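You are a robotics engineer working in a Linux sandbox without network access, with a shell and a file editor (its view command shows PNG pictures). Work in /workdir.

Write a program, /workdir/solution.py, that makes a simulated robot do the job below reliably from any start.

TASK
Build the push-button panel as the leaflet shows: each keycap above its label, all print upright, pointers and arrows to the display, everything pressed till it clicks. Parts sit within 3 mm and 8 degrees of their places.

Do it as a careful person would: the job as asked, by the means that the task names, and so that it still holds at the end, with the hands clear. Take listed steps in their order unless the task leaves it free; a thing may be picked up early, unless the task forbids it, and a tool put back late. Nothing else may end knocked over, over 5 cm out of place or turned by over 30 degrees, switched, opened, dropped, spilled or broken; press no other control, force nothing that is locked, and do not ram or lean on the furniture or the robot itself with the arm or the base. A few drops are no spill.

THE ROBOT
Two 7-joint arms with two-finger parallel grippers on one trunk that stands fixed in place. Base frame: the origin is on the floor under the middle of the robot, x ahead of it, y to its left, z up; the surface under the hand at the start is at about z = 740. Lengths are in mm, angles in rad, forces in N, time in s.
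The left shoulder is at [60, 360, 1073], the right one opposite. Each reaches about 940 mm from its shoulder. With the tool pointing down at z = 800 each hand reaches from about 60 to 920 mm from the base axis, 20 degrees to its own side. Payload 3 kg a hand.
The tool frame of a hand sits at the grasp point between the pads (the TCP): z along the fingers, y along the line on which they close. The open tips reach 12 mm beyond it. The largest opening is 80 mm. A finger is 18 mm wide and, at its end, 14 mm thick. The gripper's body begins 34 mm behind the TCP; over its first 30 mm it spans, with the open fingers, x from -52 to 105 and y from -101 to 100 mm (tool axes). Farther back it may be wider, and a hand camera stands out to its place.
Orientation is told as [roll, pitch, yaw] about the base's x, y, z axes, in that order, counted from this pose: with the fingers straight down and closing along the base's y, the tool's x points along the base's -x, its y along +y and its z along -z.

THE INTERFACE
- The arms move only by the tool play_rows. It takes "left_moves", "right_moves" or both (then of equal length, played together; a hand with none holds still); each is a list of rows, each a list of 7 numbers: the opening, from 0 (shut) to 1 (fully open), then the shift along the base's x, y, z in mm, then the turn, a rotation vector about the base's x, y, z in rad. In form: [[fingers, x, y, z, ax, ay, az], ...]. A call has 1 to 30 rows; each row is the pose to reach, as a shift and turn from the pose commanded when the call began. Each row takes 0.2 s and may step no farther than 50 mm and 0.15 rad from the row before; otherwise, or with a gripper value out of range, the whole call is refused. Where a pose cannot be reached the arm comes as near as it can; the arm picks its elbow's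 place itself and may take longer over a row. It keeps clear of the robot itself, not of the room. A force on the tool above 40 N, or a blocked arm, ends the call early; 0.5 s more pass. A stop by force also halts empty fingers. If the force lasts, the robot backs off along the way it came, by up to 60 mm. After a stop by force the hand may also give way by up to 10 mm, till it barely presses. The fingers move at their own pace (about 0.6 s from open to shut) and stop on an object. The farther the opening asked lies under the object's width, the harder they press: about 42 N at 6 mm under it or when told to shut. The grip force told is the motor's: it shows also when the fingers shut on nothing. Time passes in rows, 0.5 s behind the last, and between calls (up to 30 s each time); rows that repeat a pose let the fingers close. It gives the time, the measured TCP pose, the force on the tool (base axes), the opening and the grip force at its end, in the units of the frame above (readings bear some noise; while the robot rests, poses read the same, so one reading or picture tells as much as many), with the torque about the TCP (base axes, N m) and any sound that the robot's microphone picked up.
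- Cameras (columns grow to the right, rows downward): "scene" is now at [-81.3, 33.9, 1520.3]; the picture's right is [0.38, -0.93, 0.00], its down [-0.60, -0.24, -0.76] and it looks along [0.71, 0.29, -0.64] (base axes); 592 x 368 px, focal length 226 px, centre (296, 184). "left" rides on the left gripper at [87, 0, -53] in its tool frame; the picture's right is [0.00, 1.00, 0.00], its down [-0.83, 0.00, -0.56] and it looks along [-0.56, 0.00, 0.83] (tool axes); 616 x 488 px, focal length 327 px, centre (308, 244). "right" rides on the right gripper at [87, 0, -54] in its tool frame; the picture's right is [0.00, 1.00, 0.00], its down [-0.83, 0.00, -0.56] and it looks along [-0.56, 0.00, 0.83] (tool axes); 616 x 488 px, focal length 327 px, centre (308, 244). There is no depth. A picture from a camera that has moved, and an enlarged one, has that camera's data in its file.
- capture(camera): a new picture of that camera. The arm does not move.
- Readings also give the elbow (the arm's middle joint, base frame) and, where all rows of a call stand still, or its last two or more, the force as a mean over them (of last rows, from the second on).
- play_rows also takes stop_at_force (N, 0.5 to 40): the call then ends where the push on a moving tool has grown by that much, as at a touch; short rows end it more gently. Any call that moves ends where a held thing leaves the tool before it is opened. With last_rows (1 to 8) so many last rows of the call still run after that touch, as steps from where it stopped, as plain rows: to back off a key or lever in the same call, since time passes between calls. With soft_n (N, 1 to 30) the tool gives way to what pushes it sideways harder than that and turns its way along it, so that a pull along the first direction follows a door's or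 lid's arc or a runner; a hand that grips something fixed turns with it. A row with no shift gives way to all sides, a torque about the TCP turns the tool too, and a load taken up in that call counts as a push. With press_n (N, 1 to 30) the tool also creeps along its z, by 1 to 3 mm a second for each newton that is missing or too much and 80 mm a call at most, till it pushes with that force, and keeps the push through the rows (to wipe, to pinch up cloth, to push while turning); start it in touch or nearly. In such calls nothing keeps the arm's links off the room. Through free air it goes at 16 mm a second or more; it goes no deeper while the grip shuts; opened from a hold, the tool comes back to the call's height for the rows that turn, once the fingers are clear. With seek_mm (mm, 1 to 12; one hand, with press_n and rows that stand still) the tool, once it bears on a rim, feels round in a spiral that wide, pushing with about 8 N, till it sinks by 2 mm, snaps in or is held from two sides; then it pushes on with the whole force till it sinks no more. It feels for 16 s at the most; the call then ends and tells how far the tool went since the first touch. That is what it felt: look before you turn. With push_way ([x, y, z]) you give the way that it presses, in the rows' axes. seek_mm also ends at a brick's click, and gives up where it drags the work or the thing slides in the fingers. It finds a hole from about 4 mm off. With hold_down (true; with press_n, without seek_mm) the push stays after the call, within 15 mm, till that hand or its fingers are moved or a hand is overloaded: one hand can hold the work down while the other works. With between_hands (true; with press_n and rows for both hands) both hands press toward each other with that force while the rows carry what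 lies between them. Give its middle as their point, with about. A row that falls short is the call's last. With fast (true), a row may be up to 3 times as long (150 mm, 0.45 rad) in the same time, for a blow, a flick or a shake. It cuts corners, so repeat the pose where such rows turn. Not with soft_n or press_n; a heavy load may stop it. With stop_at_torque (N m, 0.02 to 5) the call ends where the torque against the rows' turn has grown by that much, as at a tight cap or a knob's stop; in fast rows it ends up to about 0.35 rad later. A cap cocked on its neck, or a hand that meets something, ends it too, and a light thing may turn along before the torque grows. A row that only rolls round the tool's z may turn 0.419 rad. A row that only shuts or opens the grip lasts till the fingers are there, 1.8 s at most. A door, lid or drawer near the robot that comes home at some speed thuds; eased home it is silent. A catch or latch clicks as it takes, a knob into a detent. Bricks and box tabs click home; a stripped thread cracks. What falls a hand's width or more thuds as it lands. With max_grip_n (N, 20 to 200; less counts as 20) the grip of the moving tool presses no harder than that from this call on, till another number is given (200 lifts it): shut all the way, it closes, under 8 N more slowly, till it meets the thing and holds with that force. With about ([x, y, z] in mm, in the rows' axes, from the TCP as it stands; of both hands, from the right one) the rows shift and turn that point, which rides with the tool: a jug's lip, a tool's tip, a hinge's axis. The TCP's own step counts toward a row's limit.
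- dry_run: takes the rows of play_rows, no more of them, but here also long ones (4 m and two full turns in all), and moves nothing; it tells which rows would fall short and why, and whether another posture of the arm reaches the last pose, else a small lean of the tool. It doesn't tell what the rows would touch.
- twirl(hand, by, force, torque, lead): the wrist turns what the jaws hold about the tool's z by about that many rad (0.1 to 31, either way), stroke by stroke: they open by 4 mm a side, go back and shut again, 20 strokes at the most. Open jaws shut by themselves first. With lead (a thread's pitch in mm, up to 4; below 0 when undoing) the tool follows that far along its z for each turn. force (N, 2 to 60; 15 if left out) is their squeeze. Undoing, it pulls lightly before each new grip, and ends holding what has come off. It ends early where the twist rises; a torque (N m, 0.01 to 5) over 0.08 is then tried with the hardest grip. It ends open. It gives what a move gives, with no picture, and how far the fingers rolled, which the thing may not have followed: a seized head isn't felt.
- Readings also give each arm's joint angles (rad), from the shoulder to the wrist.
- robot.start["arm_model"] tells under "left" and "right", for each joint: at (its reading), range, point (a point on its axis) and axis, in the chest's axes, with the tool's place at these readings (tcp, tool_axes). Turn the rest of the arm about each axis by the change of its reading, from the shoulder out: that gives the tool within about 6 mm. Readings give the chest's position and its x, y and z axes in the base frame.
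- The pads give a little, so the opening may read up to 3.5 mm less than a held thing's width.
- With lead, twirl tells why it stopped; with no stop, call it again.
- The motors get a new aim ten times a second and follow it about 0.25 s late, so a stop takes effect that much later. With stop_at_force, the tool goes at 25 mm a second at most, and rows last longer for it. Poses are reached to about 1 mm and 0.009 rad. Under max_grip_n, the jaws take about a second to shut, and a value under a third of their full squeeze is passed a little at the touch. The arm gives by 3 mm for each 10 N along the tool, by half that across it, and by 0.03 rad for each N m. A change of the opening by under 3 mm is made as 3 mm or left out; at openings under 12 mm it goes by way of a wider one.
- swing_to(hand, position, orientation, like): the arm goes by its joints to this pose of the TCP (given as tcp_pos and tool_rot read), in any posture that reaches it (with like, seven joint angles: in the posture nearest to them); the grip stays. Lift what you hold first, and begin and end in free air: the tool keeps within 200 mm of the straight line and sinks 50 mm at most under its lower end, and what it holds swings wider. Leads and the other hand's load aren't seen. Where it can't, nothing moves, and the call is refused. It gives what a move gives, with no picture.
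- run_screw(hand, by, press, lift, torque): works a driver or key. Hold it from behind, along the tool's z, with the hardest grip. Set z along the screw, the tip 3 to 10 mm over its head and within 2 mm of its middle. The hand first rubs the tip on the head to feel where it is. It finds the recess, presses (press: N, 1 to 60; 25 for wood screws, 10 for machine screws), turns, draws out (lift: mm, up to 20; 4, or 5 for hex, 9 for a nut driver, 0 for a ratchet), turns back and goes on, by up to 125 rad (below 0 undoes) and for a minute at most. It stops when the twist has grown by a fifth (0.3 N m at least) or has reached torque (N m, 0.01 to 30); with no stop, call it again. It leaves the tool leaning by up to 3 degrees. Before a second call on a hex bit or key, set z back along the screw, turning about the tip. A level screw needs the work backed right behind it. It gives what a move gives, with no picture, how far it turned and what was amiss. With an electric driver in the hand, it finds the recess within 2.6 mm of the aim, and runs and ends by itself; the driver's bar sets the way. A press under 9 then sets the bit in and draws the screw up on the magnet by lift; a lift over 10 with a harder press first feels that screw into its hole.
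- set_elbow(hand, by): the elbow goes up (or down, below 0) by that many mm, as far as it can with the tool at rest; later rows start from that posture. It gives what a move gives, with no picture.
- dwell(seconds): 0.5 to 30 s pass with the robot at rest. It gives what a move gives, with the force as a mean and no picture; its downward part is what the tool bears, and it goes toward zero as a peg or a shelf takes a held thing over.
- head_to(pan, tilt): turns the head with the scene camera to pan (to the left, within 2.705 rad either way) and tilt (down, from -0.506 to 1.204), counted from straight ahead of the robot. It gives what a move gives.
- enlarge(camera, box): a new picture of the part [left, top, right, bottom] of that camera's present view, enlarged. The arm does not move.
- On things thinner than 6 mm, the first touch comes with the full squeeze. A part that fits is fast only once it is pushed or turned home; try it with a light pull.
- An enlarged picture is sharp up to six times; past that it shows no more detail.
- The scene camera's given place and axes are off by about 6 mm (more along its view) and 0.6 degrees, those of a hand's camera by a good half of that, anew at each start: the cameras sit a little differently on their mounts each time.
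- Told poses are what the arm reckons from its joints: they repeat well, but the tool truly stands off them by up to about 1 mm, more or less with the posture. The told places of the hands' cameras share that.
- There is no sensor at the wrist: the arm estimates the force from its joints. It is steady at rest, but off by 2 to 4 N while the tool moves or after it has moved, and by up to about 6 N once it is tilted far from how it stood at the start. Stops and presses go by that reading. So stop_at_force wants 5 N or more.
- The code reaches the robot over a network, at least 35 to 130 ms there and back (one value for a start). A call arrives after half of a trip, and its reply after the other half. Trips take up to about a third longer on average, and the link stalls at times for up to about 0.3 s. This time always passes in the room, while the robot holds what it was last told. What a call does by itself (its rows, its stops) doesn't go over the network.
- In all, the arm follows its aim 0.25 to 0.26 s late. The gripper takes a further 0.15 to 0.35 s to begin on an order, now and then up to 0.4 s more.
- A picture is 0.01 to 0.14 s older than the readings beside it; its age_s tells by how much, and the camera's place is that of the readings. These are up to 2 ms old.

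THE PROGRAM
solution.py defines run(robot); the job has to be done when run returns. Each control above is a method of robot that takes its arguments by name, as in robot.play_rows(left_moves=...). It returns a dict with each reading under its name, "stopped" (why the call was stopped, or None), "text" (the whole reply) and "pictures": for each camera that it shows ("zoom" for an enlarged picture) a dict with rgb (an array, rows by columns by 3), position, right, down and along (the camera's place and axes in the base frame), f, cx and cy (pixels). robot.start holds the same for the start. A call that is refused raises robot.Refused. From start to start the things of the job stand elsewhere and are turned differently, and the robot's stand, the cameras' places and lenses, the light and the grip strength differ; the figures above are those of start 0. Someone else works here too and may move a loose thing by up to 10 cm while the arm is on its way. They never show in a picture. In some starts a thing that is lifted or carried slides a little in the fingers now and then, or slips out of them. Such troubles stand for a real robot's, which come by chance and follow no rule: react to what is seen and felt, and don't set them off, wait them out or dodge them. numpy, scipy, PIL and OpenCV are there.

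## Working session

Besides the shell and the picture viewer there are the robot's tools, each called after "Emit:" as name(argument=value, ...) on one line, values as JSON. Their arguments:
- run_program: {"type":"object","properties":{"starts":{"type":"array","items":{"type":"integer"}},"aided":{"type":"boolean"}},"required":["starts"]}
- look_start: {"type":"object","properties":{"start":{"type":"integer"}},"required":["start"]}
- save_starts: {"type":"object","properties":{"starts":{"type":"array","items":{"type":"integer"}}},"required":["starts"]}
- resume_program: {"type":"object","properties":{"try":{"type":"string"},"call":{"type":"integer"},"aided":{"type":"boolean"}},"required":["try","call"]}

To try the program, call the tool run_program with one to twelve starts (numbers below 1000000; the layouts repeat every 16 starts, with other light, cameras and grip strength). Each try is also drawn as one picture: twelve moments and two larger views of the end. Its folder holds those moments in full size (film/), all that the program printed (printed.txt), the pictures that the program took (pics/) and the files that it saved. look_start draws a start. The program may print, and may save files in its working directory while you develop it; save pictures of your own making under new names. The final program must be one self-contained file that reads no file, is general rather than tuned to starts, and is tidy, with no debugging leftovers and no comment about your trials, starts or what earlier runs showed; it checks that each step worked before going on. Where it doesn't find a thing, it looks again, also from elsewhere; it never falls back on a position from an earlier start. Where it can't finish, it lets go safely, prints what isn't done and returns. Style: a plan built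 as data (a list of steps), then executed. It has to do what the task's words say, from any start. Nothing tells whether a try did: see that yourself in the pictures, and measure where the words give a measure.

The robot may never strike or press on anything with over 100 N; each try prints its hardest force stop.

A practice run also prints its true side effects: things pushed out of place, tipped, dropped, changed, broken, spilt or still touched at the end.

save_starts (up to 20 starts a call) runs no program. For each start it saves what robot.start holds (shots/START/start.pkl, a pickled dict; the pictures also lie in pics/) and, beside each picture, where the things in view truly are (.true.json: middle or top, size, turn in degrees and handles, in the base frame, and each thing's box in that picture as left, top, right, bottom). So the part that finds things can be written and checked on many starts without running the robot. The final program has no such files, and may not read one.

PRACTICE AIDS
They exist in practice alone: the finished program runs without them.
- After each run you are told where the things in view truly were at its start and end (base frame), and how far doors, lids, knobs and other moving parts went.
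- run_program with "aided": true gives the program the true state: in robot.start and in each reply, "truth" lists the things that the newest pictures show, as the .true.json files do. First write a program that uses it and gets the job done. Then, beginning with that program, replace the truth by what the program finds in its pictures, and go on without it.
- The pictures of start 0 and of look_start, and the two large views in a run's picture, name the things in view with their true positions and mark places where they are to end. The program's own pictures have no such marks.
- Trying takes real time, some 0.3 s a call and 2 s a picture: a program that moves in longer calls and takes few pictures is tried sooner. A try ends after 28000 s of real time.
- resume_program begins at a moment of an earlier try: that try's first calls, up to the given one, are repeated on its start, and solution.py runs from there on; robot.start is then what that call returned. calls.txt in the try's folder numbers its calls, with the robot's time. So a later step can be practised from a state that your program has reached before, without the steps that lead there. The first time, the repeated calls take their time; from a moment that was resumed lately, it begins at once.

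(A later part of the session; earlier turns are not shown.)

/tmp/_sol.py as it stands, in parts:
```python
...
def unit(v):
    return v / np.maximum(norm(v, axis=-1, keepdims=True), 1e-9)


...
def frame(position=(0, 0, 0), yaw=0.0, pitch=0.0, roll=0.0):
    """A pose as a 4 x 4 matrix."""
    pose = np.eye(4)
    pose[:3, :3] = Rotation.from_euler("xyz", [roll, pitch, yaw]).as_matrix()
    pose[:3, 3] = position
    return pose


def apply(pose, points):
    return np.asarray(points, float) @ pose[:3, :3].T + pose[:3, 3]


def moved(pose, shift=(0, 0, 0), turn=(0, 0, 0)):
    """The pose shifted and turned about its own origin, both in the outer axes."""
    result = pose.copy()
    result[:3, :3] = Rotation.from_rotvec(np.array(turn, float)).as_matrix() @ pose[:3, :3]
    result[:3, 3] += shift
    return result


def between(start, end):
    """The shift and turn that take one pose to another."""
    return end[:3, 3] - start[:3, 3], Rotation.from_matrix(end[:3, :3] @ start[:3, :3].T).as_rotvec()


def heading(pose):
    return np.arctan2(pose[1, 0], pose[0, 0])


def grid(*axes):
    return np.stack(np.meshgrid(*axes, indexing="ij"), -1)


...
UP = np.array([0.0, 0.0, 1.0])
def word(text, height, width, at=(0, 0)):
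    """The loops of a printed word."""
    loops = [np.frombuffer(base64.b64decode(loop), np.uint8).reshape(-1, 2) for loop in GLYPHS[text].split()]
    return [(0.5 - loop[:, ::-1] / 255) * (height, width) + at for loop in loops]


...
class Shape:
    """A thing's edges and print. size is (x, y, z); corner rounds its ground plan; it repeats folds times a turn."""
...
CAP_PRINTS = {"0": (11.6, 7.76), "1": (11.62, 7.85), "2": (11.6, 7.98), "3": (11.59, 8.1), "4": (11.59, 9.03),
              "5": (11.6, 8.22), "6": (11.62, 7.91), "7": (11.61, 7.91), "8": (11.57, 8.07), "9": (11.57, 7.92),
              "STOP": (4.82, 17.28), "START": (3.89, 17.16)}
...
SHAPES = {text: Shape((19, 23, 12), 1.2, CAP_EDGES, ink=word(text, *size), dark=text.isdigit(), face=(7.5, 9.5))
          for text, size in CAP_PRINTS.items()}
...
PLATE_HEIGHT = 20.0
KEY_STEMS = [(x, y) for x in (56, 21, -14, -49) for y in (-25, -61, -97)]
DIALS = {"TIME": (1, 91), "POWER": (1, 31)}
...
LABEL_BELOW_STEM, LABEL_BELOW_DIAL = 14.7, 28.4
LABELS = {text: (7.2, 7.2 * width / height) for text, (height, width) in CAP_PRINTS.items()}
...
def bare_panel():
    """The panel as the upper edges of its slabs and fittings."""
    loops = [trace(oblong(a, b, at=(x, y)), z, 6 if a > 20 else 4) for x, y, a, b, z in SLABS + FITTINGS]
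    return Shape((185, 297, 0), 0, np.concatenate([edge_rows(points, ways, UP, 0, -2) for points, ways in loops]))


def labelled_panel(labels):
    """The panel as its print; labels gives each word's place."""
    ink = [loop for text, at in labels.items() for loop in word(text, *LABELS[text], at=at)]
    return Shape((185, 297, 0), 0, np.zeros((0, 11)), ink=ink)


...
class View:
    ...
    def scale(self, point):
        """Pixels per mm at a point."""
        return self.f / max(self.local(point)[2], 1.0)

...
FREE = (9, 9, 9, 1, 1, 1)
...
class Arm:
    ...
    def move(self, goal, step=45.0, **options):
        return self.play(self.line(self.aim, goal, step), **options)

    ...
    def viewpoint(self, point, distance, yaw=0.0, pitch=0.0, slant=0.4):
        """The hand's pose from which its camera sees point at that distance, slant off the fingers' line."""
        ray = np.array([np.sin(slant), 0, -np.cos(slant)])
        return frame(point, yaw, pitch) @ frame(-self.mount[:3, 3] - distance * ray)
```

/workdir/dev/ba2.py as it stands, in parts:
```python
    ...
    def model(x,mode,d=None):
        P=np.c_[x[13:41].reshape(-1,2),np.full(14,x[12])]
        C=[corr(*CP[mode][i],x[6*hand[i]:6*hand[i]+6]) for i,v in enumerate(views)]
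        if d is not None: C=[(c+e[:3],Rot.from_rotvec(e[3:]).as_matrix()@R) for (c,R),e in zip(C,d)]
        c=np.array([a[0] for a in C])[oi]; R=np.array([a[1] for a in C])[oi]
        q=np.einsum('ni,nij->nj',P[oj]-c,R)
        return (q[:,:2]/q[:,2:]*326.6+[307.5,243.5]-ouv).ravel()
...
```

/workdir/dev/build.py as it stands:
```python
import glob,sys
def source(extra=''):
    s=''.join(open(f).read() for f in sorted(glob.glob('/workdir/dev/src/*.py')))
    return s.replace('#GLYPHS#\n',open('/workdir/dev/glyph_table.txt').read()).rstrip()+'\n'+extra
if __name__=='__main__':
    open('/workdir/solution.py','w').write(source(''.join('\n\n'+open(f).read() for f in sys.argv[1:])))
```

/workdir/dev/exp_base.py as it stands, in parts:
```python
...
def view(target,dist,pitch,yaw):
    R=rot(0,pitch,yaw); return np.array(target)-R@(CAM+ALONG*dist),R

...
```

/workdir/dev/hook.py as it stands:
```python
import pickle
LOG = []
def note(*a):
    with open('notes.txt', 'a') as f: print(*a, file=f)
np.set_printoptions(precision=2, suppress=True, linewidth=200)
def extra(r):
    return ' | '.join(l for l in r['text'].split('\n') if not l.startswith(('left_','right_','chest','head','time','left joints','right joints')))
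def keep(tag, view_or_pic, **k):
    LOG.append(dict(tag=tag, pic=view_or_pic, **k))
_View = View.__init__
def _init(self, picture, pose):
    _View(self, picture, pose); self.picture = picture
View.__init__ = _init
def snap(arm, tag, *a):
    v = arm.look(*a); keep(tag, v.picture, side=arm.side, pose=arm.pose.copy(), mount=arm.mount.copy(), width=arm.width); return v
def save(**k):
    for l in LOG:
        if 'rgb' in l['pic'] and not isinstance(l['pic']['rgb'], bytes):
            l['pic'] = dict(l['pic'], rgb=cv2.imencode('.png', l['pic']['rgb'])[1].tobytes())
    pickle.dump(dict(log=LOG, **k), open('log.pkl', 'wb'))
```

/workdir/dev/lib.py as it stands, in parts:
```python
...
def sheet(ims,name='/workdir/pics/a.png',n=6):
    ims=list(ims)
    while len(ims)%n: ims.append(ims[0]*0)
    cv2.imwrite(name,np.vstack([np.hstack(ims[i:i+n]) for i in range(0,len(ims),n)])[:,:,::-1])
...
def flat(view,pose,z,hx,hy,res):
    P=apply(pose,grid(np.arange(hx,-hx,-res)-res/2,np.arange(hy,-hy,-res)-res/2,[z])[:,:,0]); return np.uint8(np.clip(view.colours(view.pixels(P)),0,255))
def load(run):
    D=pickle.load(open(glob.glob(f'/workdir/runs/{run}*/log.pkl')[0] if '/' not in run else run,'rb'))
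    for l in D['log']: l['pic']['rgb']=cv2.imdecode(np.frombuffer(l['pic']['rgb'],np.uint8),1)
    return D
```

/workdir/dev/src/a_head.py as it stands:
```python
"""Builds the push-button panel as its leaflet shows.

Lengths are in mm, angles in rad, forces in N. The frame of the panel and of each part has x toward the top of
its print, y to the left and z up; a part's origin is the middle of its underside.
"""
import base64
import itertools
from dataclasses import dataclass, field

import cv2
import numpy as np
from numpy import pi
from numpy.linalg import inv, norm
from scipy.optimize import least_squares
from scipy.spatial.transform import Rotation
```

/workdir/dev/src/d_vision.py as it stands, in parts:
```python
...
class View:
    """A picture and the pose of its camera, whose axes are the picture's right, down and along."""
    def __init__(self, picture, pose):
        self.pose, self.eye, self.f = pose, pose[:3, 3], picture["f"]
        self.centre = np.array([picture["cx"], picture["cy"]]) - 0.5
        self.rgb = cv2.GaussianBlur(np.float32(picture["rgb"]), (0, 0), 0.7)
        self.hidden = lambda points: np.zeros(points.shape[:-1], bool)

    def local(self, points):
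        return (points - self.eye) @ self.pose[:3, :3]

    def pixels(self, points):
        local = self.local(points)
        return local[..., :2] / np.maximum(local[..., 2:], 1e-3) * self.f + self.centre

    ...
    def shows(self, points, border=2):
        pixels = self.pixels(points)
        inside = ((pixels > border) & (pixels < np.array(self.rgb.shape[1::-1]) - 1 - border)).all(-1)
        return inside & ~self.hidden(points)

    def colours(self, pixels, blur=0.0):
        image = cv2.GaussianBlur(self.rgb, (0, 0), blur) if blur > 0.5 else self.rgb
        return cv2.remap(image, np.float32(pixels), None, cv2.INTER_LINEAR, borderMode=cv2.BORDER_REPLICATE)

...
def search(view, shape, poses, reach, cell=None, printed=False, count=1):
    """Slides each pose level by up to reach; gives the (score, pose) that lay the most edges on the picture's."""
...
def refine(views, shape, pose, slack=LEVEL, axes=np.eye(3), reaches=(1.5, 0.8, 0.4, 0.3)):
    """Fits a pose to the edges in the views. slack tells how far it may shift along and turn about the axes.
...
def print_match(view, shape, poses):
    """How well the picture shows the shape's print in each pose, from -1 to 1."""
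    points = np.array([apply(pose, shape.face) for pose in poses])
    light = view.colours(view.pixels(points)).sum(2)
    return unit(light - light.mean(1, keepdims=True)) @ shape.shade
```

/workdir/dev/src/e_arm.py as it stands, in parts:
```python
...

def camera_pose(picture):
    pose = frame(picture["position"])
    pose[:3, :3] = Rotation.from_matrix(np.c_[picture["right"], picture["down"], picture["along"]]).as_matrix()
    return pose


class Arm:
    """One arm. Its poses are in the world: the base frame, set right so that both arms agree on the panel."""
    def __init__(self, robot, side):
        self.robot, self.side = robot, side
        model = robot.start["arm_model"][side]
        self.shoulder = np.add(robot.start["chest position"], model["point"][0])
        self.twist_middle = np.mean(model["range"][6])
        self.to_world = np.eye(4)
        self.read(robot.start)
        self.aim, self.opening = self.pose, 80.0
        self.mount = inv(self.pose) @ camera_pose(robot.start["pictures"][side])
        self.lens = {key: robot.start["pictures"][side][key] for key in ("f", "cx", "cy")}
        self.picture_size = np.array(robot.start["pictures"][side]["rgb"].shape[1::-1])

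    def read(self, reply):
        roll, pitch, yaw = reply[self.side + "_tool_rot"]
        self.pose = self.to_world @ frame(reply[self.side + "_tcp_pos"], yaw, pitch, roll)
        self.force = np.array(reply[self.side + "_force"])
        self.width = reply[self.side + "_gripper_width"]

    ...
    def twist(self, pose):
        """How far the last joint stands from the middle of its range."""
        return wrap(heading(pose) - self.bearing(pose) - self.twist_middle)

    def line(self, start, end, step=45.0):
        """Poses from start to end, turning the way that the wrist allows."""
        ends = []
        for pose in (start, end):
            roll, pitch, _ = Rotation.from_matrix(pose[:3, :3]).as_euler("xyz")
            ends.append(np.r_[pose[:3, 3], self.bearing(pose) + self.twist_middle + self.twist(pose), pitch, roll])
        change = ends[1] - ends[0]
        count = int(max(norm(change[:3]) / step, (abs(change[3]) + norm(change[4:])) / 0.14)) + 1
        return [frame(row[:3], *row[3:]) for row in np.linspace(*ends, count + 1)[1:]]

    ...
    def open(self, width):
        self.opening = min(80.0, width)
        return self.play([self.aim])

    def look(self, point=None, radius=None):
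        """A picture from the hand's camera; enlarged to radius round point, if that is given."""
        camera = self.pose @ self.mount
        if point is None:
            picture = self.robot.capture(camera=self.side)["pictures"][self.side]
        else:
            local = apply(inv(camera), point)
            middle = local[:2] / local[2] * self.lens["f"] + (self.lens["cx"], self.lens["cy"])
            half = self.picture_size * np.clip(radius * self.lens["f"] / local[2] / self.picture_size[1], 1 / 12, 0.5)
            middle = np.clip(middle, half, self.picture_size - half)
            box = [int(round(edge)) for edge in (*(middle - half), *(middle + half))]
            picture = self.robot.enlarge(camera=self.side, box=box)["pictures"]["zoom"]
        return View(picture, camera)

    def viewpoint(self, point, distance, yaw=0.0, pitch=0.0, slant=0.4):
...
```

View /workdir/pics/a.png

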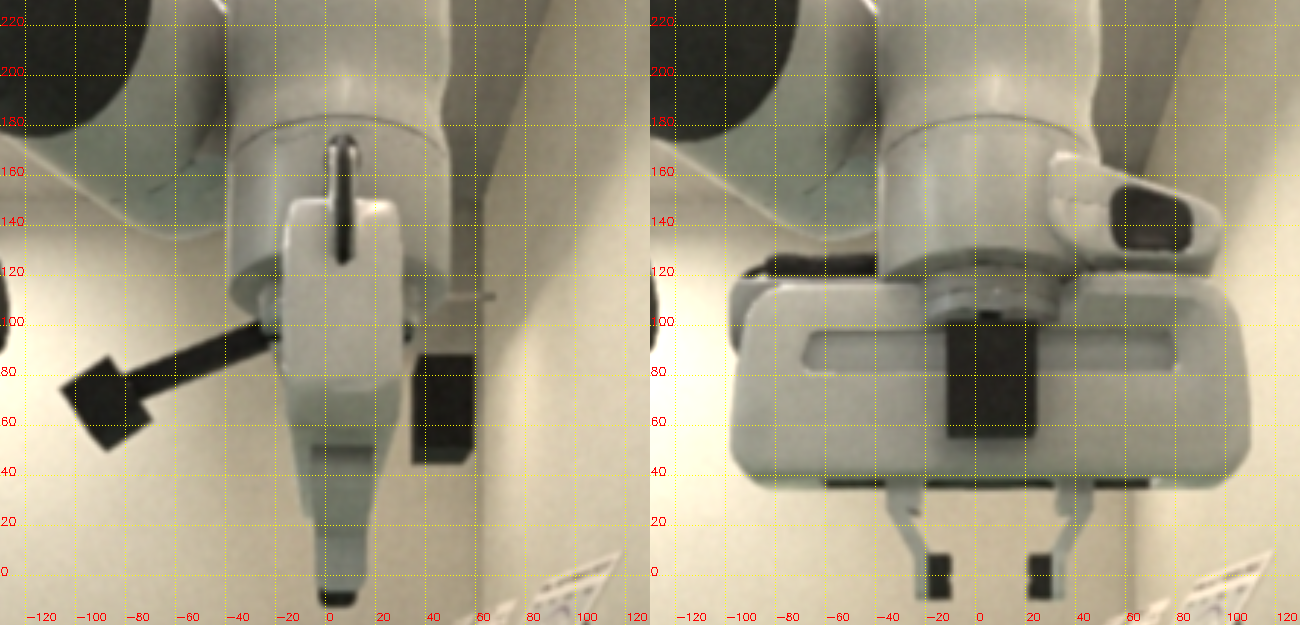

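```bash
cd /workdir; python - <<'EOF'
s=open('dev/src/e_arm.py').read()
s=s.replace('''        self.twist_middle = np.mean(model["range"][6])
''','''        self.twist_middle = np.mean(model["range"][6]) * np.sign(model["axis"][6][2])
''')
s=s.replace('''def camera_pose(picture):''','''TIP = 12.0          # how far the fingertips reach beyond the TCP
WRIST = (207, 88)   # the wrist's place behind the TCP and beside the tool's axis
STRETCH = 713.0     # the farthest that the wrist goes from the shoulder
TWIST = 2.7         # how far the last joint turns from its middle


def finger_corners(opening, sign):
    """The corners of a finger's tip and of its knuckle."""
    tip = grid((-9, 9), (0, 14), (-TIP, 9)).reshape(-1, 3)
    knuckle = np.r_[grid((-10, 10), (5, 15), (9,)), grid((-12, 12), (11, 28), (27,)), grid((-12, 12), (11, 28), (36,))]
    return [(corners + (0, opening / 2, 0)) * (1, sign, 1) for corners in (tip, knuckle.reshape(-1, 3))]


def camera_pose(picture):''')
s=s.replace('''    def line(self''','''    def stretch(self, pose):
        """How far the wrist is from the shoulder at the least."""
        axis = apply(inv(pose), self.shoulder) - (0, 0, WRIST[0])
        return np.hypot(axis[2], norm(axis[:2]) - WRIST[1])

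    def reaches(self, pose):
        return self.stretch(pose) < STRETCH and abs(self.twist(pose)) < TWIST

    def drawn_in(self, pose):
        """The pose, moved level toward the shoulder till the arm reaches it."""
        while self.stretch(pose) > STRETCH - 10:
            pose = moved(pose, 5 * unit((self.shoulder - pose[:3, 3]) * (1, 1, 0)))
        return pose

    def line(self''')
s=s.replace('''        return View(picture, camera)
''','''        view = View(picture, camera)
        fingers = [apply(self.pose, corners) for sign in (1, -1) for corners in finger_corners(self.width - 1, sign)]
        view.hide(fingers, lambda points, to_hand=inv(self.pose): apply(to_hand, points)[..., 0] > -10)
        return view
''')
open('dev/src/e_arm.py','w').write(s)
s=open('dev/src/d_vision.py').read()
s=s.replace('''        self.hidden = lambda points: np.zeros(points.shape[:-1], bool)
''','''        self.masks = []
''')
s=s.replace('''        return inside & ~self.hidden(points)
''','''        columns, rows = np.moveaxis(np.where(inside[..., None], np.rint(pixels), 0).astype(int), -1, 0)
        for mask, behind in self.masks:
            inside &= ~((mask[rows, columns] > 0) & behind(points))
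        return inside

    def hide(self, bodies, behind=lambda points: True):
        """Leaves out what lies behind these convex bodies, each given by its corners."""
        mask = np.zeros(self.rgb.shape[:2], np.uint8)
        for corners in bodies:
            if (self.local(corners)[:, 2] > 1).all():
                cv2.fillConvexPoly(mask, cv2.convexHull(np.int32(self.pixels(corners))), 1)
        self.masks.append((cv2.dilate(mask, np.ones((3, 3))), behind))
''')
open('dev/src/d_vision.py','w').write(s)
EOF
cat > dev/src/f_find.py <<'EOF'
# ---------------------------------------------------------------- finding the panel and the parts

BARE_PANEL = bare_panel()
BODIES = {"cap": list(CAP_PRINTS), "display": ["display"], "bezel": ["bezel"], "ring": ["ring"], "knob": ["knob"],
          "spring": ["spring"], "OPEN": ["OPEN"]}


def find_panel(view, near, reach, turn):
    """The panel's pose and how much of it the picture bears out."""
    poses = [moved(near, turn=UP * yaw) for yaw in np.arange(-turn, turn + 0.01, 0.025)]
    _, pose = search(view, BARE_PANEL, poses, reach, cell=3 if reach > 50 else 1.5)[0]
    return refine([view], BARE_PANEL, pose, (9, 9, 3, 0.01, 0.01, 1), reaches=(4, 3, 2, 1))


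def read_labels(view, panel):
    """Reads the label under each key stem; gives each word's stem, or None if the picture doesn't tell."""
    scores = np.zeros((len(CAP_PRINTS), len(KEY_STEMS)))
    for k, text in enumerate(CAP_PRINTS):
        label = Shape((9, 26, 0), 0, np.zeros((0, 11)), ink=word(text, *LABELS[text]), dark=True, face=(4.5, 13))
        for j, (x, y) in enumerate(KEY_STEMS):
            shifts = grid(np.arange(-1, 1.1, 0.5), np.arange(-1, 1.1, 0.5), [0]).reshape(-1, 3)
            scores[k, j] = print_match(view, label, [panel @ frame(at) for at in shifts + (x - LABEL_BELOW_STEM, y, 0)]).max()
    words, stems = linear_sum_assignment(-scores)
    if scores[words, stems].min() < 0.6:
        return None
    return {text: KEY_STEMS[j] for text, j in zip(CAP_PRINTS, stems)}


def fit_mount(sightings, mount, panel, labels):
    """The camera's mount and the panel's pose that best explain (hand's pose, panel as the camera saw it) pairs."""
    def unpack(x):
        return moved(mount, x[:3], x[3:6] / 200), frame(panel[:3, 3] + x[6:9], heading(panel) + x[9] / 200)

    def errors(x):
        trial_mount, trial_panel = unpack(x)
        result = [x * 0.01]
        for hand, seen in sightings:
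            expected, observed = apply(inv(hand @ trial_mount) @ trial_panel, labels), apply(seen, labels)
            result.append((expected[:, :2] / expected[:, 2:] * observed[:, 2:] - observed[:, :2]).ravel())
        return np.concatenate(result)

    fit = least_squares(errors, np.zeros(10), loss="soft_l1", f_scale=0.3)
    return *unpack(fit.x), np.sqrt(np.mean(fit.fun ** 2))


def identify(view, near, reach, bodies=BODIES):
    """The part that lies within reach of a point of the table, as (sureness, shape's name, pose); or None."""
    found = []
    for body in bodies:
        shape = SHAPES[BODIES[body][0]]
        yaws = np.arange(0, 2 * pi / shape.folds, 0.5 if body == "spring" else 0.09)
        score, rough = search(view, shape, [frame(near, yaw) for yaw in yaws], reach)[0]
        if score < 0.22:
            continue
        if not shape.ink:
            pose, share = refine([view], shape, rough)
            found.append((share, body, pose))
            continue
        turns = [rough @ frame(yaw=2 * pi * k / shape.folds) for k in range(shape.folds)]
        guesses = [(match, name, pose) for name in BODIES[body]
                   for match, pose in zip(print_match(view, SHAPES[name], turns), turns)]
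        for _, name, pose in sorted(guesses, key=lambda guess: -guess[0])[:4 if body == "cap" else 2]:
            pose, share = refine([view], SHAPES[name], pose)
            match = print_match(view, SHAPES[name], [pose])[0]
            found.append((match if share > 0.55 else 0, name, pose))
    return sorted(found, key=lambda item: -item[0])


EOF
sed -i 's/from scipy.optimize import least_squares/from scipy.optimize import least_squares, linear_sum_assignment/' dev/src/a_head.py
cat > dev/t4.py <<'EOF'
from lib import *
def blobs(view,panel,cell=1.5):
    slope=np.sqrt((cv2.Sobel(view.rgb,cv2.CV_32F,1,0)**2+cv2.Sobel(view.rgb,cv2.CV_32F,0,1)**2).sum(2))/8
    xs=np.arange(-400,350,cell); ys=np.arange(-650,650,cell)
    plane=apply(panel,grid(xs,ys,[-PLATE_HEIGHT+5])[:,:,0]); px=np.float32(view.pixels(plane))
    view.hide([apply(panel,np.r_[grid((-95,95),(-151,151),(-20,-14)).reshape(-1,3),grid((-82,82),(-127,127),(0,2)).reshape(-1,3)])])
    seen=view.shows(plane)&(unit(view.eye-plane)[...,2]>.62)
    e=cv2.remap(slope,px,None,cv2.INTER_LINEAR); base=np.median(e[seen])
    m=np.uint8((e>4*base+2)&seen)
    fat=cv2.dilate(m,np.ones((3,3)))
    lines=cv2.morphologyEx(fat,cv2.MORPH_OPEN,np.ones((60,1)))|cv2.morphologyEx(fat,cv2.MORPH_OPEN,np.ones((1,60)))
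    m2=cv2.morphologyEx(np.uint8(m>lines),cv2.MORPH_CLOSE,np.ones((7,7)))
    im=np.uint8(view.colours(px)*seen[...,None]); im[m>0]=(255,255,0); im[m2>0]=(255,0,255); r,c=np.nonzero(seen)
    return im[::-1,::-1],base
ims=[]
for s in (0,3,6,9,12,13):
    st=pickle.load(open(f'shots/{s}/start.pkl','rb')); row=0
    for cam in ('left','right'):
        p=st['pictures'][cam]; v=View(p,camera_pose(p)); 
        class Rb: start=st
        A=Arm(Rb,cam); v.hide([apply(A.pose,c) for sg in (1,-1) for c in finger_corners(80,sg)])
        pose,sh=find_panel(v,frame((660,20,760)),200,.1); im,b=blobs(v,pose); row=np.maximum(row,im); print(s,cam,round(sh,2),round(b,2),np.median(v.rgb))
    ims.append(cv2.resize(row[60:],None,fx=.85,fy=.85,interpolation=cv2.INTER_AREA))
sheet(ims,n=2)
EOF
python dev/t4.py; python - <<'EOF'
import json,glob
print({(t['foot_top_z'][0]) for f in glob.glob('/workdir/shots/*/pics/*.true.json') for t in json.load(open(f))['things']})
EOF
```

```text
0 left 0.74 1.49 96.98657
0 right 0.74 1.46 77.80865
3 left 0.71 1.75 105.158066
3 right 0.55 1.1 106.38377
6 left 0.77 0.79 106.62465
6 right 0.79 1.28 103.19656
9 left 0.68 0.89 90.82243
9 right 0.65 0.97 107.87546
12 left 0.65 1.94 69.06888
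12 right 0.6 2.16 83.44058
13 left 0.75 0.97 94.41629
13 right 0.71 1.6 90.586174
{740.0}
```

View /workdir/pics/a.png

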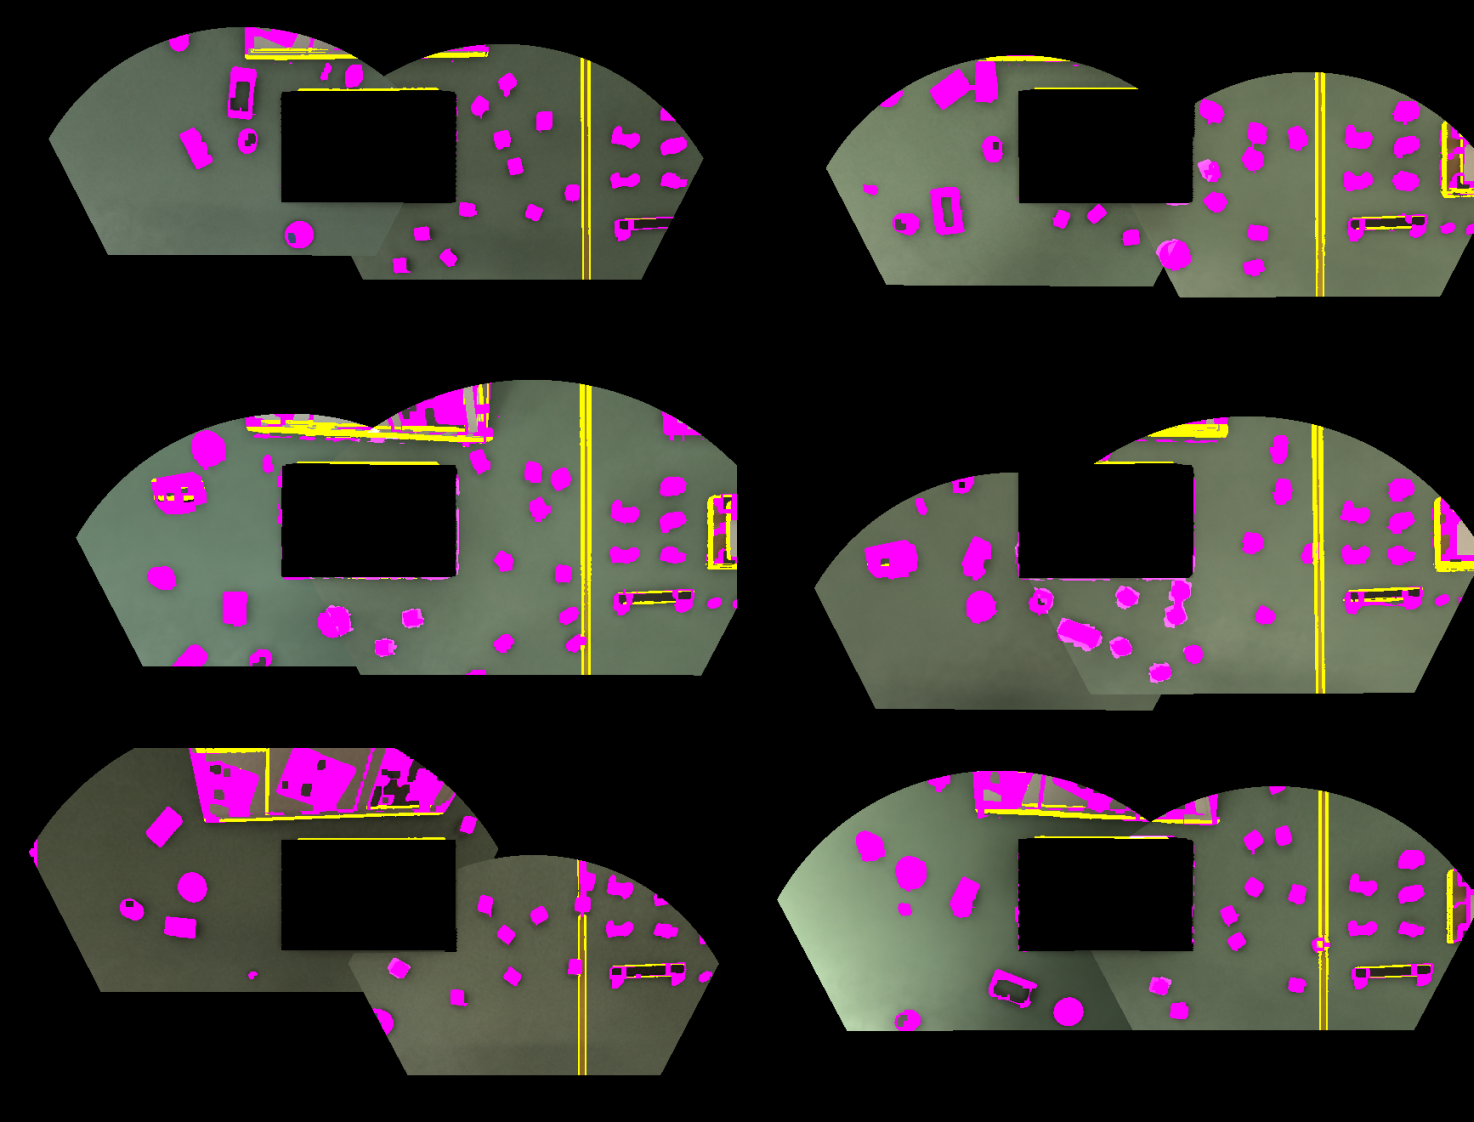

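```bash
cd /workdir; cat >> dev/src/f_find.py <<'EOF'
CELL = 1.5
MAP_X, MAP_Y = np.arange(-380, 330, CELL), np.arange(-640, 640, CELL)


def rough_patches(view, plane):
    """Which cells of a level plane the view shows well, and which of them show an edge rather than plain table."""
    slope = np.hypot(*(norm(cv2.Sobel(view.rgb, cv2.CV_32F, *way), axis=2) for way in ((1, 0), (0, 1)))) / 8
    seen = view.shows(plane) & (unit(view.eye - plane)[..., 2] > 0.64)
    slope = cv2.remap(slope, np.float32(view.pixels(plane)), None, cv2.INTER_LINEAR)
    rough = np.uint8((slope > 3.2 * np.percentile(slope[seen], 40) + 2) & seen) if seen.any() else np.uint8(seen)
    lines = cv2.morphologyEx(cv2.dilate(rough, np.ones((3, 3))), cv2.MORPH_OPEN, np.ones((91, 1)))
    return seen, cv2.morphologyEx(np.uint8(rough > lines), cv2.MORPH_CLOSE, np.ones((7, 7)))


EOF
cat > dev/e6.py <<'EOF'
def calibrate(arm, panel, stems):
    side = np.sign(arm.shoulder[1]); sightings = []
    for yaw, pitch, distance in [(0, 0.2, 220), (0, -0.25, 200), (0, 0.65, 200), (1.5, 0.2, 200), (-1.5, 0.2, 200), (-1.5*side, 0.6, 200), (-3*side,0.2,200)]:
        goal = arm.drawn_in(arm.viewpoint(apply(panel, (-10, 20 * side, 0)), distance, yaw, pitch, 0.45))
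        if not arm.reaches(goal): note('skip', yaw); continue
        arm.move(goal); view = snap(arm, 'cal')
        seen, share = find_panel(view, panel, 20, 0.03)
        if not stems:
            stems = read_labels(view, refine([view], BARE_PANEL, seen, FREE)[0]); note(stems)
        places = {text: (x - LABEL_BELOW_STEM, y) for text, (x, y) in stems.items()}
        places.update({text: (x - LABEL_BELOW_DIAL, y) for text, (x, y) in DIALS.items()})
        labelled = labelled_panel(places)
        seen, s2 = refine([view], labelled, refine([view], BARE_PANEL, seen, FREE, reaches=(2, 1))[0], FREE, reaches=(1, .6, .4, .3))
        sightings.append((arm.pose, inv(view.pose) @ seen)); LOG[-1]['seen'] = sightings[-1][1]
        note(arm.side, yaw, pitch, arm.arrived, round(share, 2), round(s2, 2), seen[:3, 3])
    mount, panel, err = fit_mount(sightings, arm.mount, panel, labelled.marks[::20])
    note('mount', *between(arm.mount, mount), panel[:3, 3], heading(panel) * 1000, err)
    arm.mount = mount
    return panel, stems


def run(robot):
    L, R = Arm(robot, 'left'), Arm(robot, 'right')
    p = robot.start['pictures']['scene']
    panel, share = find_panel(View(p, camera_pose(p)), frame((680, 0, 760)), 220, 0.2)
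    park = lambda A: A.move(frame((400, 480 * np.sign(A.shoulder[1]), 1000)))
    park(R); park(L); stems = None; found = []; panels = []
    for A in (L, R):
        side = np.sign(A.shoulder[1])
        panel, stems = calibrate(A, panel, stems); panels.append(panel)
        plane = apply(panel, grid(MAP_X, MAP_Y, [5 - PLATE_HEIGHT])[:, :, 0])
        for x, y in [(-340, 110), (-340, 380), (-60, 380), (-60, 110)]:
            goal = A.drawn_in(frame(apply(panel, (x, y * side, 280)) - A.mount[:3, 3])); A.move(goal)
            view = snap(A, 'survey'); LOG[-1]['panel'] = panel
            view.hide([apply(panel, np.r_[grid((-96, 96), (-152, 152), (-20, -14)).reshape(-1, 3), grid((-82, 82), (-127, 127), (0, 8)).reshape(-1, 3)]),
                       apply(panel, np.r_[grid((150,), (-205, 205), (-20,)), grid((300,), (-205, 205), (240,))].reshape(-1, 3))])
            seen, rough = rough_patches(view, plane)
            for c in cv2.findContours(rough, cv2.RETR_EXTERNAL, cv2.CHAIN_APPROX_SIMPLE)[0]:
                (j, i), r = cv2.minEnclosingCircle(c); at = plane[int(i), int(j)] - (0, 0, 5); r *= CELL
                if r < 4 or r > 75 or any(norm(at - f[2][:3, 3]) < 12 for f in found) or apply(inv(panel), at)[1] < -520: continue
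                z = snap(A, 'zoom', at + (0, 0, 5), max(r + 12, 28)); LOG[-1].update(at=at, r=r, panel=panel)
                res = identify(z, at, max(8, r * .6))
                if res and res[0][0] > (.85 if SHAPES[res[0][1]].ink else .65): found.append(res[0])
        park(A)
    print(len(found), sorted(f[1][:2] for f in found))
    save(found=found, panels=panels, stems=stems)
EOF
python dev/build.py dev/hook.py dev/e6.py
```

```text
(no output)
```

Emit:
run_program(starts=[1])

```text
start 1: the program ran to its end; ended at 97 s after 99 calls; force stops 0; side effects: none; picture: runs/010_start1/film.png
truly, at the start (base frame, mm): time dial ring middle [816.0, 348.0, 744.0], turned 43.0 degrees; power dial ring middle [717.0, 282.0, 744.0], turned -147.0 degrees; button spring middle [809.0, 252.0, 746.0], turned 64.0 degrees; seven keycap middle [584.0, -198.0, 746.0], turned 158.0 degrees; start keycap middle [766.0, -187.0, 746.0], turned -136.0 degrees; two keycap middle [686.0, -169.0, 746.0], turned 175.0 degrees; four keycap middle [535.0, 93.0, 746.0], turned 67.0 degrees; nine keycap middle [559.0, -5.0, 746.0], turned 16.0 degrees; zero keycap middle [832.0, 119.0, 746.0], turned -158.0 degrees; stop keycap middle [433.0, -34.0, 746.0], turned -167.0 degrees; one keycap middle [469.0, -265.0, 746.0], turned 148.0 degrees; six keycap middle [813.0, -144.0, 746.0], turned 90.0 degrees; three keycap middle [559.0, -123.0, 746.0], turned -155.0 degrees; eight keycap middle [875.0, -281.0, 746.0], turned 135.0 degrees; five keycap middle [578.0, -69.0, 746.0], turned -165.0 degrees; pointer knob middle [474.0, 66.0, 749.0], turned -19.0 degrees
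truly, at the end (base frame, mm): time dial ring middle [816.0, 348.0, 744.0], turned 43.0 degrees; power dial ring middle [717.0, 282.0, 744.0], turned -147.0 degrees; button spring middle [809.0, 252.0, 746.0], turned 64.0 degrees; seven keycap middle [584.0, -198.0, 746.0], turned 158.0 degrees; start keycap middle [766.0, -187.0, 746.0], turned -136.0 degrees; two keycap middle [686.0, -169.0, 746.0], turned 175.0 degrees; four keycap middle [535.0, 93.0, 746.0], turned 67.0 degrees; nine keycap middle [559.0, -5.0, 746.0], turned 16.0 degrees; zero keycap middle [832.0, 119.0, 746.0], turned -158.0 degrees; stop keycap middle [433.0, -34.0, 746.0], turned -167.0 degrees; one keycap middle [469.0, -265.0, 746.0], turned 148.0 degrees; six keycap middle [813.0, -144.0, 746.0], turned 90.0 degrees; three keycap middle [559.0, -123.0, 746.0], turned -155.0 degrees; eight keycap middle [875.0, -281.0, 746.0], turned 135.0 degrees; five keycap middle [578.0, -69.0, 746.0], turned -165.0 degrees; pointer knob middle [474.0, 66.0, 749.0], turned -19.0 degrees
22 ['1', '2', '2', '2', '3', '4', '5', '5', '6', '6', '7', '8', 'OP', 'ST', 'ST', 'be', 'di', 'kn', 'kn', 'ri', 'ri', 'sp']
```

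```bash
cd /workdir; cat runs/010_start1/notes.txt; ls runs/010_start1; cat > dev/t5.py <<'EOF'
from lib import *
D=load(sys.argv[1])
for f in D['found']: print(round(f[0],2),f[1],f[2][:2,3].round(1),round(np.degrees(heading(f[2]))-90),end=' | ')
sheet([cv2.resize(l['pic']['rgb'],(370,293),interpolation=cv2.INTER_AREA)[::-1,::-1] for l in D['log'] if l['tag']=='survey'],n=4)
EOF
python dev/t5.py 010
```

```text
{'0': (-49, -61), '1': (56, -25), '2': (56, -61), '3': (56, -97), '4': (21, -25), '5': (21, -61), '6': (21, -97), '7': (-14, -25), '8': (-14, -61), '9': (-14, -97), 'STOP': (-49, -25), 'START': (-49, -97)}
left 0 0.2 True 0.58 0.97 [712.78  55.35 762.89]
left 0 -0.25 True 0.38 0.55 [709.11  55.98 763.88]
left 0 0.65 True 0.56 0.77 [713.04  56.41 765.01]
left 1.5 0.2 True 0.41 0.83 [713.92  52.88 763.2 ]
left -1.5 0.2 True 0.65 0.93 [714.96  57.   762.72]
left -1.5 0.6 True 0.53 0.98 [714.43  55.61 762.97]
left -3.0 0.2 True 0.57 0.96 [716.69  54.54 762.73]
mount [ 3.04 -0.31 -2.25] [-0.  0. -0.] [714.35  54.95 759.59] -4.295813455732597 0.4384285494659036
right 0 0.2 True 0.4 0.45 [723.28  60.53 757.57]
right 0 -0.25 True 0.35 0.33 [720.77  60.35 758.07]
right 0 0.65 True 0.56 0.46 [713.31  57.74 757.33]
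right 1.5 0.2 True 0.29 0.26 [710.02  64.22 754.46]
skip -1.5
right 1.5 0.6 True 0.37 0.08 [698.77  62.32 757.98]
right 3.0 0.2 True 0.38 0.21 [704.3   57.55 757.92]
mount [-6.85 -2.36  6.87] [-0.    0.01  0.  ] [711.14  58.24 762.33] 19.040146708892696 3.2412981842884703
calls.txt
film
film.png
log.pkl
notes.txt
pics
printed.txt
solution.py
0.97 ring [717.4 280.3] -147 | 0.99 5 [577.8 -69.2] -165 | 1.0 knob [577.  160.2] -268 | 0.99 display [590.9 278.7] -44 | 0.99 6 [558.6  -5.1] -164 | 0.99 3 [ 558.  -123.2] -155 | 0.99 4 [535.1  92.4] 67 | 1.0 knob [473.6  65.9] -19 | 0.99 STOP [432.7 -34.1] -168 | 0.99 OPEN [894.7 399.4] 64 | 0.74 spring [806.4 251.6] -61 | 0.95 ring [814.9 347.4] 42 | 0.93 bezel [746.1 438. ] 13 | 0.94 2 [ 679.  -163.6] -186 | 0.96 7 [ 580.8 -193. ] -203 | 0.97 1 [ 469.9 -259. ] -211 | 0.95 2 [ 676.2 -172.3] -181 | 0.96 5 [571.3 -75.8] -167 | 0.95 8 [ 869.4 -281.9] -226 | 0.96 6 [ 808.3 -149.8] 87 | 0.94 START [ 764.  -191.8] -136 | 0.97 2 [ 689.6 -169.2] -183 | 
```

View /workdir/pics/a.png

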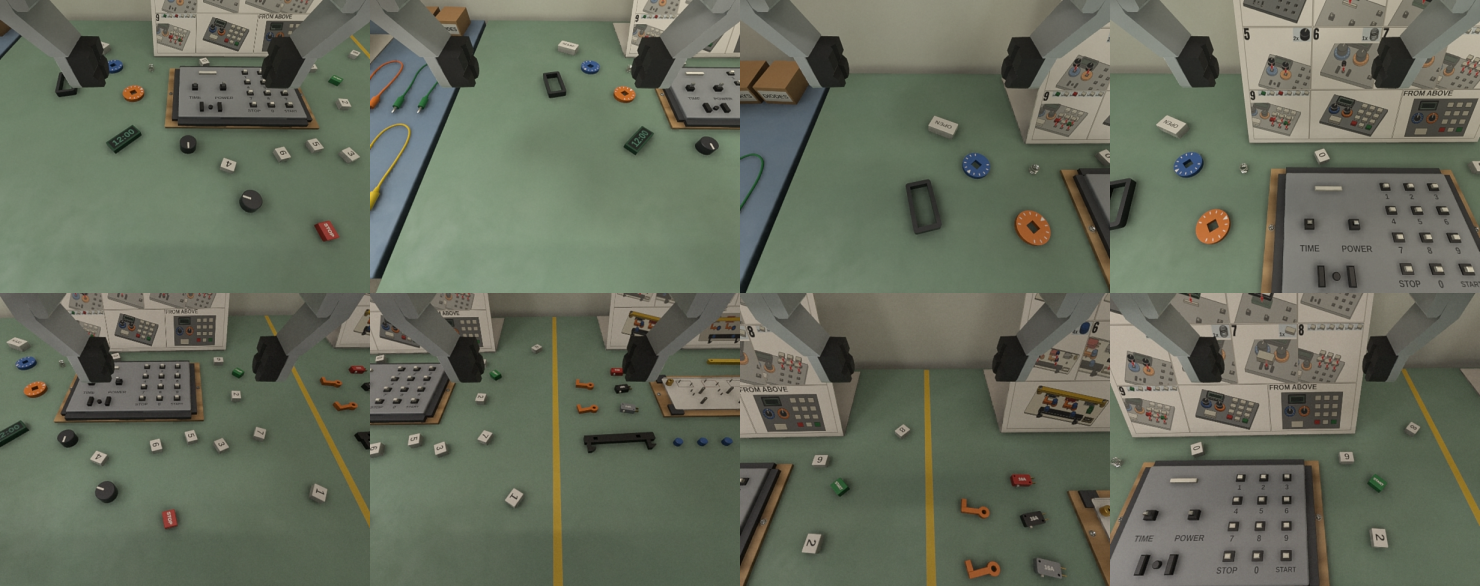

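```bash
cd /workdir; cat > dev/t6.py <<'EOF'
from lib import *
D=load('010'); ims=[]
for l in [l for l in D['log'] if l['tag']=='cal'][7:11]:
    v=View(l['pic'],l['pose']@l['mount']); p,sh=find_panel(v,D['panels'][0],20,.03)
    print(sh,between(camera_pose(l['pic']),v.pose))
    im=np.uint8(v.rgb); X=BARE_PANEL.edges[:,:3]
    for q in v.pixels(apply(p,X)): cv2.circle(im,tuple(int(a*8) for a in q),8,(255,0,255),-1,cv2.LINE_AA,3)
    ims.append(im[::-1,::-1])
sheet(ims,n=2)
EOF
python dev/t6.py
```

```text
0.38642297650130547 (array([-0.13,  0.33,  0.36]), array([-0., -0., -0.]))
0.35262449528936746 (array([0.03, 0.2 , 0.53]), array([-0.,  0., -0.]))
0.5144508670520231 (array([ 0.59,  0.17, -0.44]), array([ 0.,  0., -0.]))
0.2863013698630137 (array([-1.25,  0.16, -0.04]), array([-0.,  0.,  0.]))
```

View /workdir/pics/a.png

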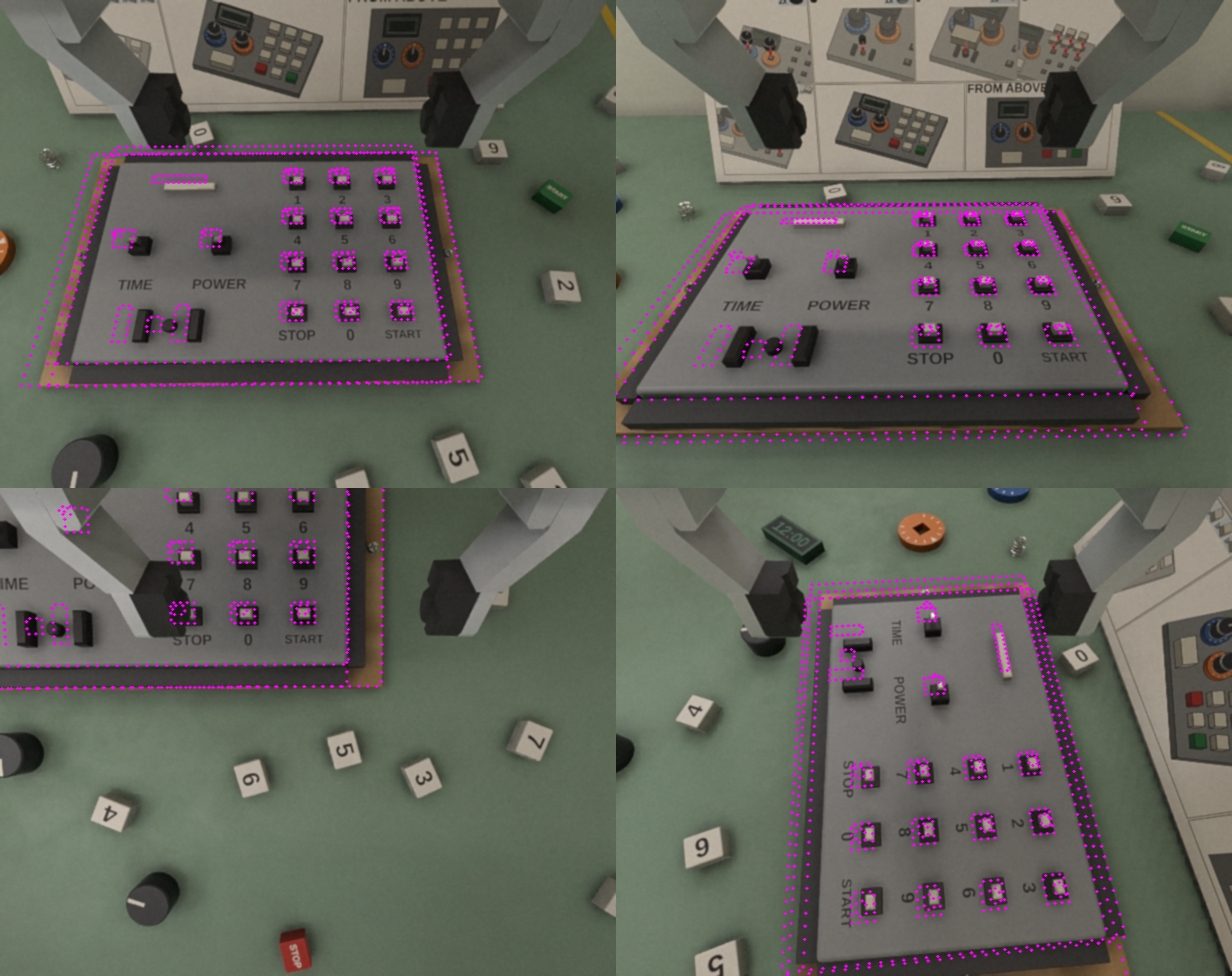

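```bash
cd /workdir; python - <<'EOF'
s=open('dev/src/f_find.py').read()
a=s.index('def find_panel'); b=s.index('def read_labels')
s=s[:a]+'''def find_panel(view, near, reach, turn, rise):
    """The panel's pose within reach, turn and rise of a guess, and how much of it the picture bears out."""
    cell = 3.0 if reach > 60 else 2.0
    poses = [moved(near, UP * z, UP * yaw) for z in np.linspace(-rise, rise, 1 + 2 * int(rise / 4))
             for yaw in np.linspace(-turn, turn, 1 + 2 * int(turn / 0.02))]
    fits = [refine([view], BARE_PANEL, pose, (9, 9, 9, 0.02, 0.02, 1), reaches=(3, 2, 2, 1, 1))
            for _, pose in search(view, BARE_PANEL, poses, reach, cell, count=3)]
    return max(fits, key=lambda fit: fit[1])


'''+s[b:]
open('dev/src/f_find.py','w').write(s)
EOF
cat > dev/t6.py <<'EOF'
from lib import *
from dims import cost
D=load('010'); ims=[]; stems=D['stems']
places = {text: (x - LABEL_BELOW_STEM, y) for text, (x, y) in stems.items()}
places.update({text: (x - LABEL_BELOW_DIAL, y) for text, (x, y) in DIALS.items()})
LP=labelled_panel(places); G=[]
for side in ('left','right'):
    C=[l for l in D['log'] if l['tag']=='cal' and l['side']==side]; mount=C[0]['mount']; panel=frame((720,50,760)); S=[]
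    for l in C:
        t=time.time(); v=View(l['pic'],l['pose']@mount); v.hide([apply(l['pose'],c) for sg in (1,-1) for c in finger_corners(80,sg)])
        p,sh=find_panel(v,panel,45 if not S else 16,.04 if not S else 0,16 if len(S)<3 else 4)
        p,s2=refine([v],LP,p,FREE,reaches=(1,1,.6,.4,.3)); S.append((l['pose'],inv(v.pose)@p)); G.append([v,p])
        mount,panel,e=fit_mount(S,mount,panel,LP.marks[::20]); print(round(sh,2),round(s2,2),mount[:3,3],panel[:3,3],round(heading(panel)*1000,1),round(e,2),round(time.time()-t,1))
    if side=='left': ML,PL=mount,panel
# per-label offsets and sizes
good=[g for g in G if g[0].scale(g[1][:3,3])>1.4]
for text,at in places.items():
    best=[]
    for v,p in good:
        s=Shape((9,9,0),0,np.zeros((0,11)),ink=word(text,*LABELS[text])); q=p@frame((*at,0))
        if v.shows(apply(q,s.marks)).all(): r,sh=refine([v],s,q,(9,9,1e-3,1e-5,1e-5,1e-5),reaches=(.4,.3)); best.append([*(inv(q)@r)[:2,3],sh])
    print(text,np.median(best,0),end=' ')
l=[l for l in D['log'] if l['tag']=='survey'][3]; v=View(l['pic'],l['pose']@ML)
im=flat(v,PL@frame((170,0,-20)),0,70,290,.5); l=[l for l in D['log'] if l['tag']=='survey'][2]; v2=View(l['pic'],l['pose']@ML)
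ims=[im,flat(v2,PL@frame((170,0,-20)),0,70,290,.5)]
for im in ims:
    for y in range(-280,281,20): im[::4,int((290-y)*2)]=(255,0,0); cv2.putText(im,str(y),(int((290-y)*2),275),0,.35,(255,255,0))
    for x in range(120,231,20): im[int((240-x)*2),::4]=(255,0,0); cv2.putText(im,str(x),(0,int((240-x)*2)),0,.35,(255,255,0))
sheet(ims,n=1)
EOF
python dev/t6.py
```

```text
0.63 0.97 [-83.2   -2.27  52.89] [716.65  52.78 761.51] -4.2 0.01 0.5
0.57 0.96 [-84.25  -2.88  51.83] [715.48  53.39 760.62] 7.7 0.06 0.1
0.6 0.98 [-84.67 -50.39  52.53] [715.08   4.78 761.31] -3.4 0.12 0.1
0.19 0.22 [-84.3  -37.77  53.14] [716.45  18.1  761.58] -6.4 0.3 0.1
0.13 0.11 [-86.35 -43.14  52.45] [719.14  19.19 761.3 ] 6.1 5.5 0.1
0.2 0.05 [-67.29 -53.59  69.54] [728.05  18.66 768.3 ] -23.5 4.86 0.1
0.14 0.16 [-75.83 -63.38  66.27] [725.41  17.2  767.75] 9.2 5.24 0.1
0.62 0.9 [-85.18  -4.28  52.65] [723.24  55.01 752.8 ] -2.2 0.01 0.5
0.57 0.94 [-93.75  -3.39  56.98] [714.23  54.01 758.  ] 4.3 0.1 0.1
0.78 0.78 [-94.15 -14.5   58.9 ] [711.99  43.66 758.73] 2.1 0.28 0.1
0.7 0.92 [-93.05  -3.28  59.17] [714.84  55.6  759.94] 3.9 0.3 0.1
0.65 0.74 [-93.85  -2.38  58.86] [714.9   55.28 759.53] 1.3 0.39 0.1
0.61 0.88 [-93.81  -1.9   59.  ] [714.76  55.38 759.7 ] 1.2 0.4 0.1
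0 [-0.05  0.    1.  ] 1 [-0.04 -0.03  0.74] 2 [0.09 0.09 0.88] 3 [-0.09  0.05  0.89] 4 [-0.14  0.03  0.86] 5 [0.04 0.09 0.95] 6 [-0.11 -0.    0.98] 7 [0.03 0.04 0.99] 8 [-0.04 -0.05  0.99] 9 [-0.05  0.01  0.98] STOP [0.   0.11 0.99] START [ 0.01 -0.05  0.97] TIME [0.   0.03 0.73] POWER [-0.01  0.    0.92] 
```

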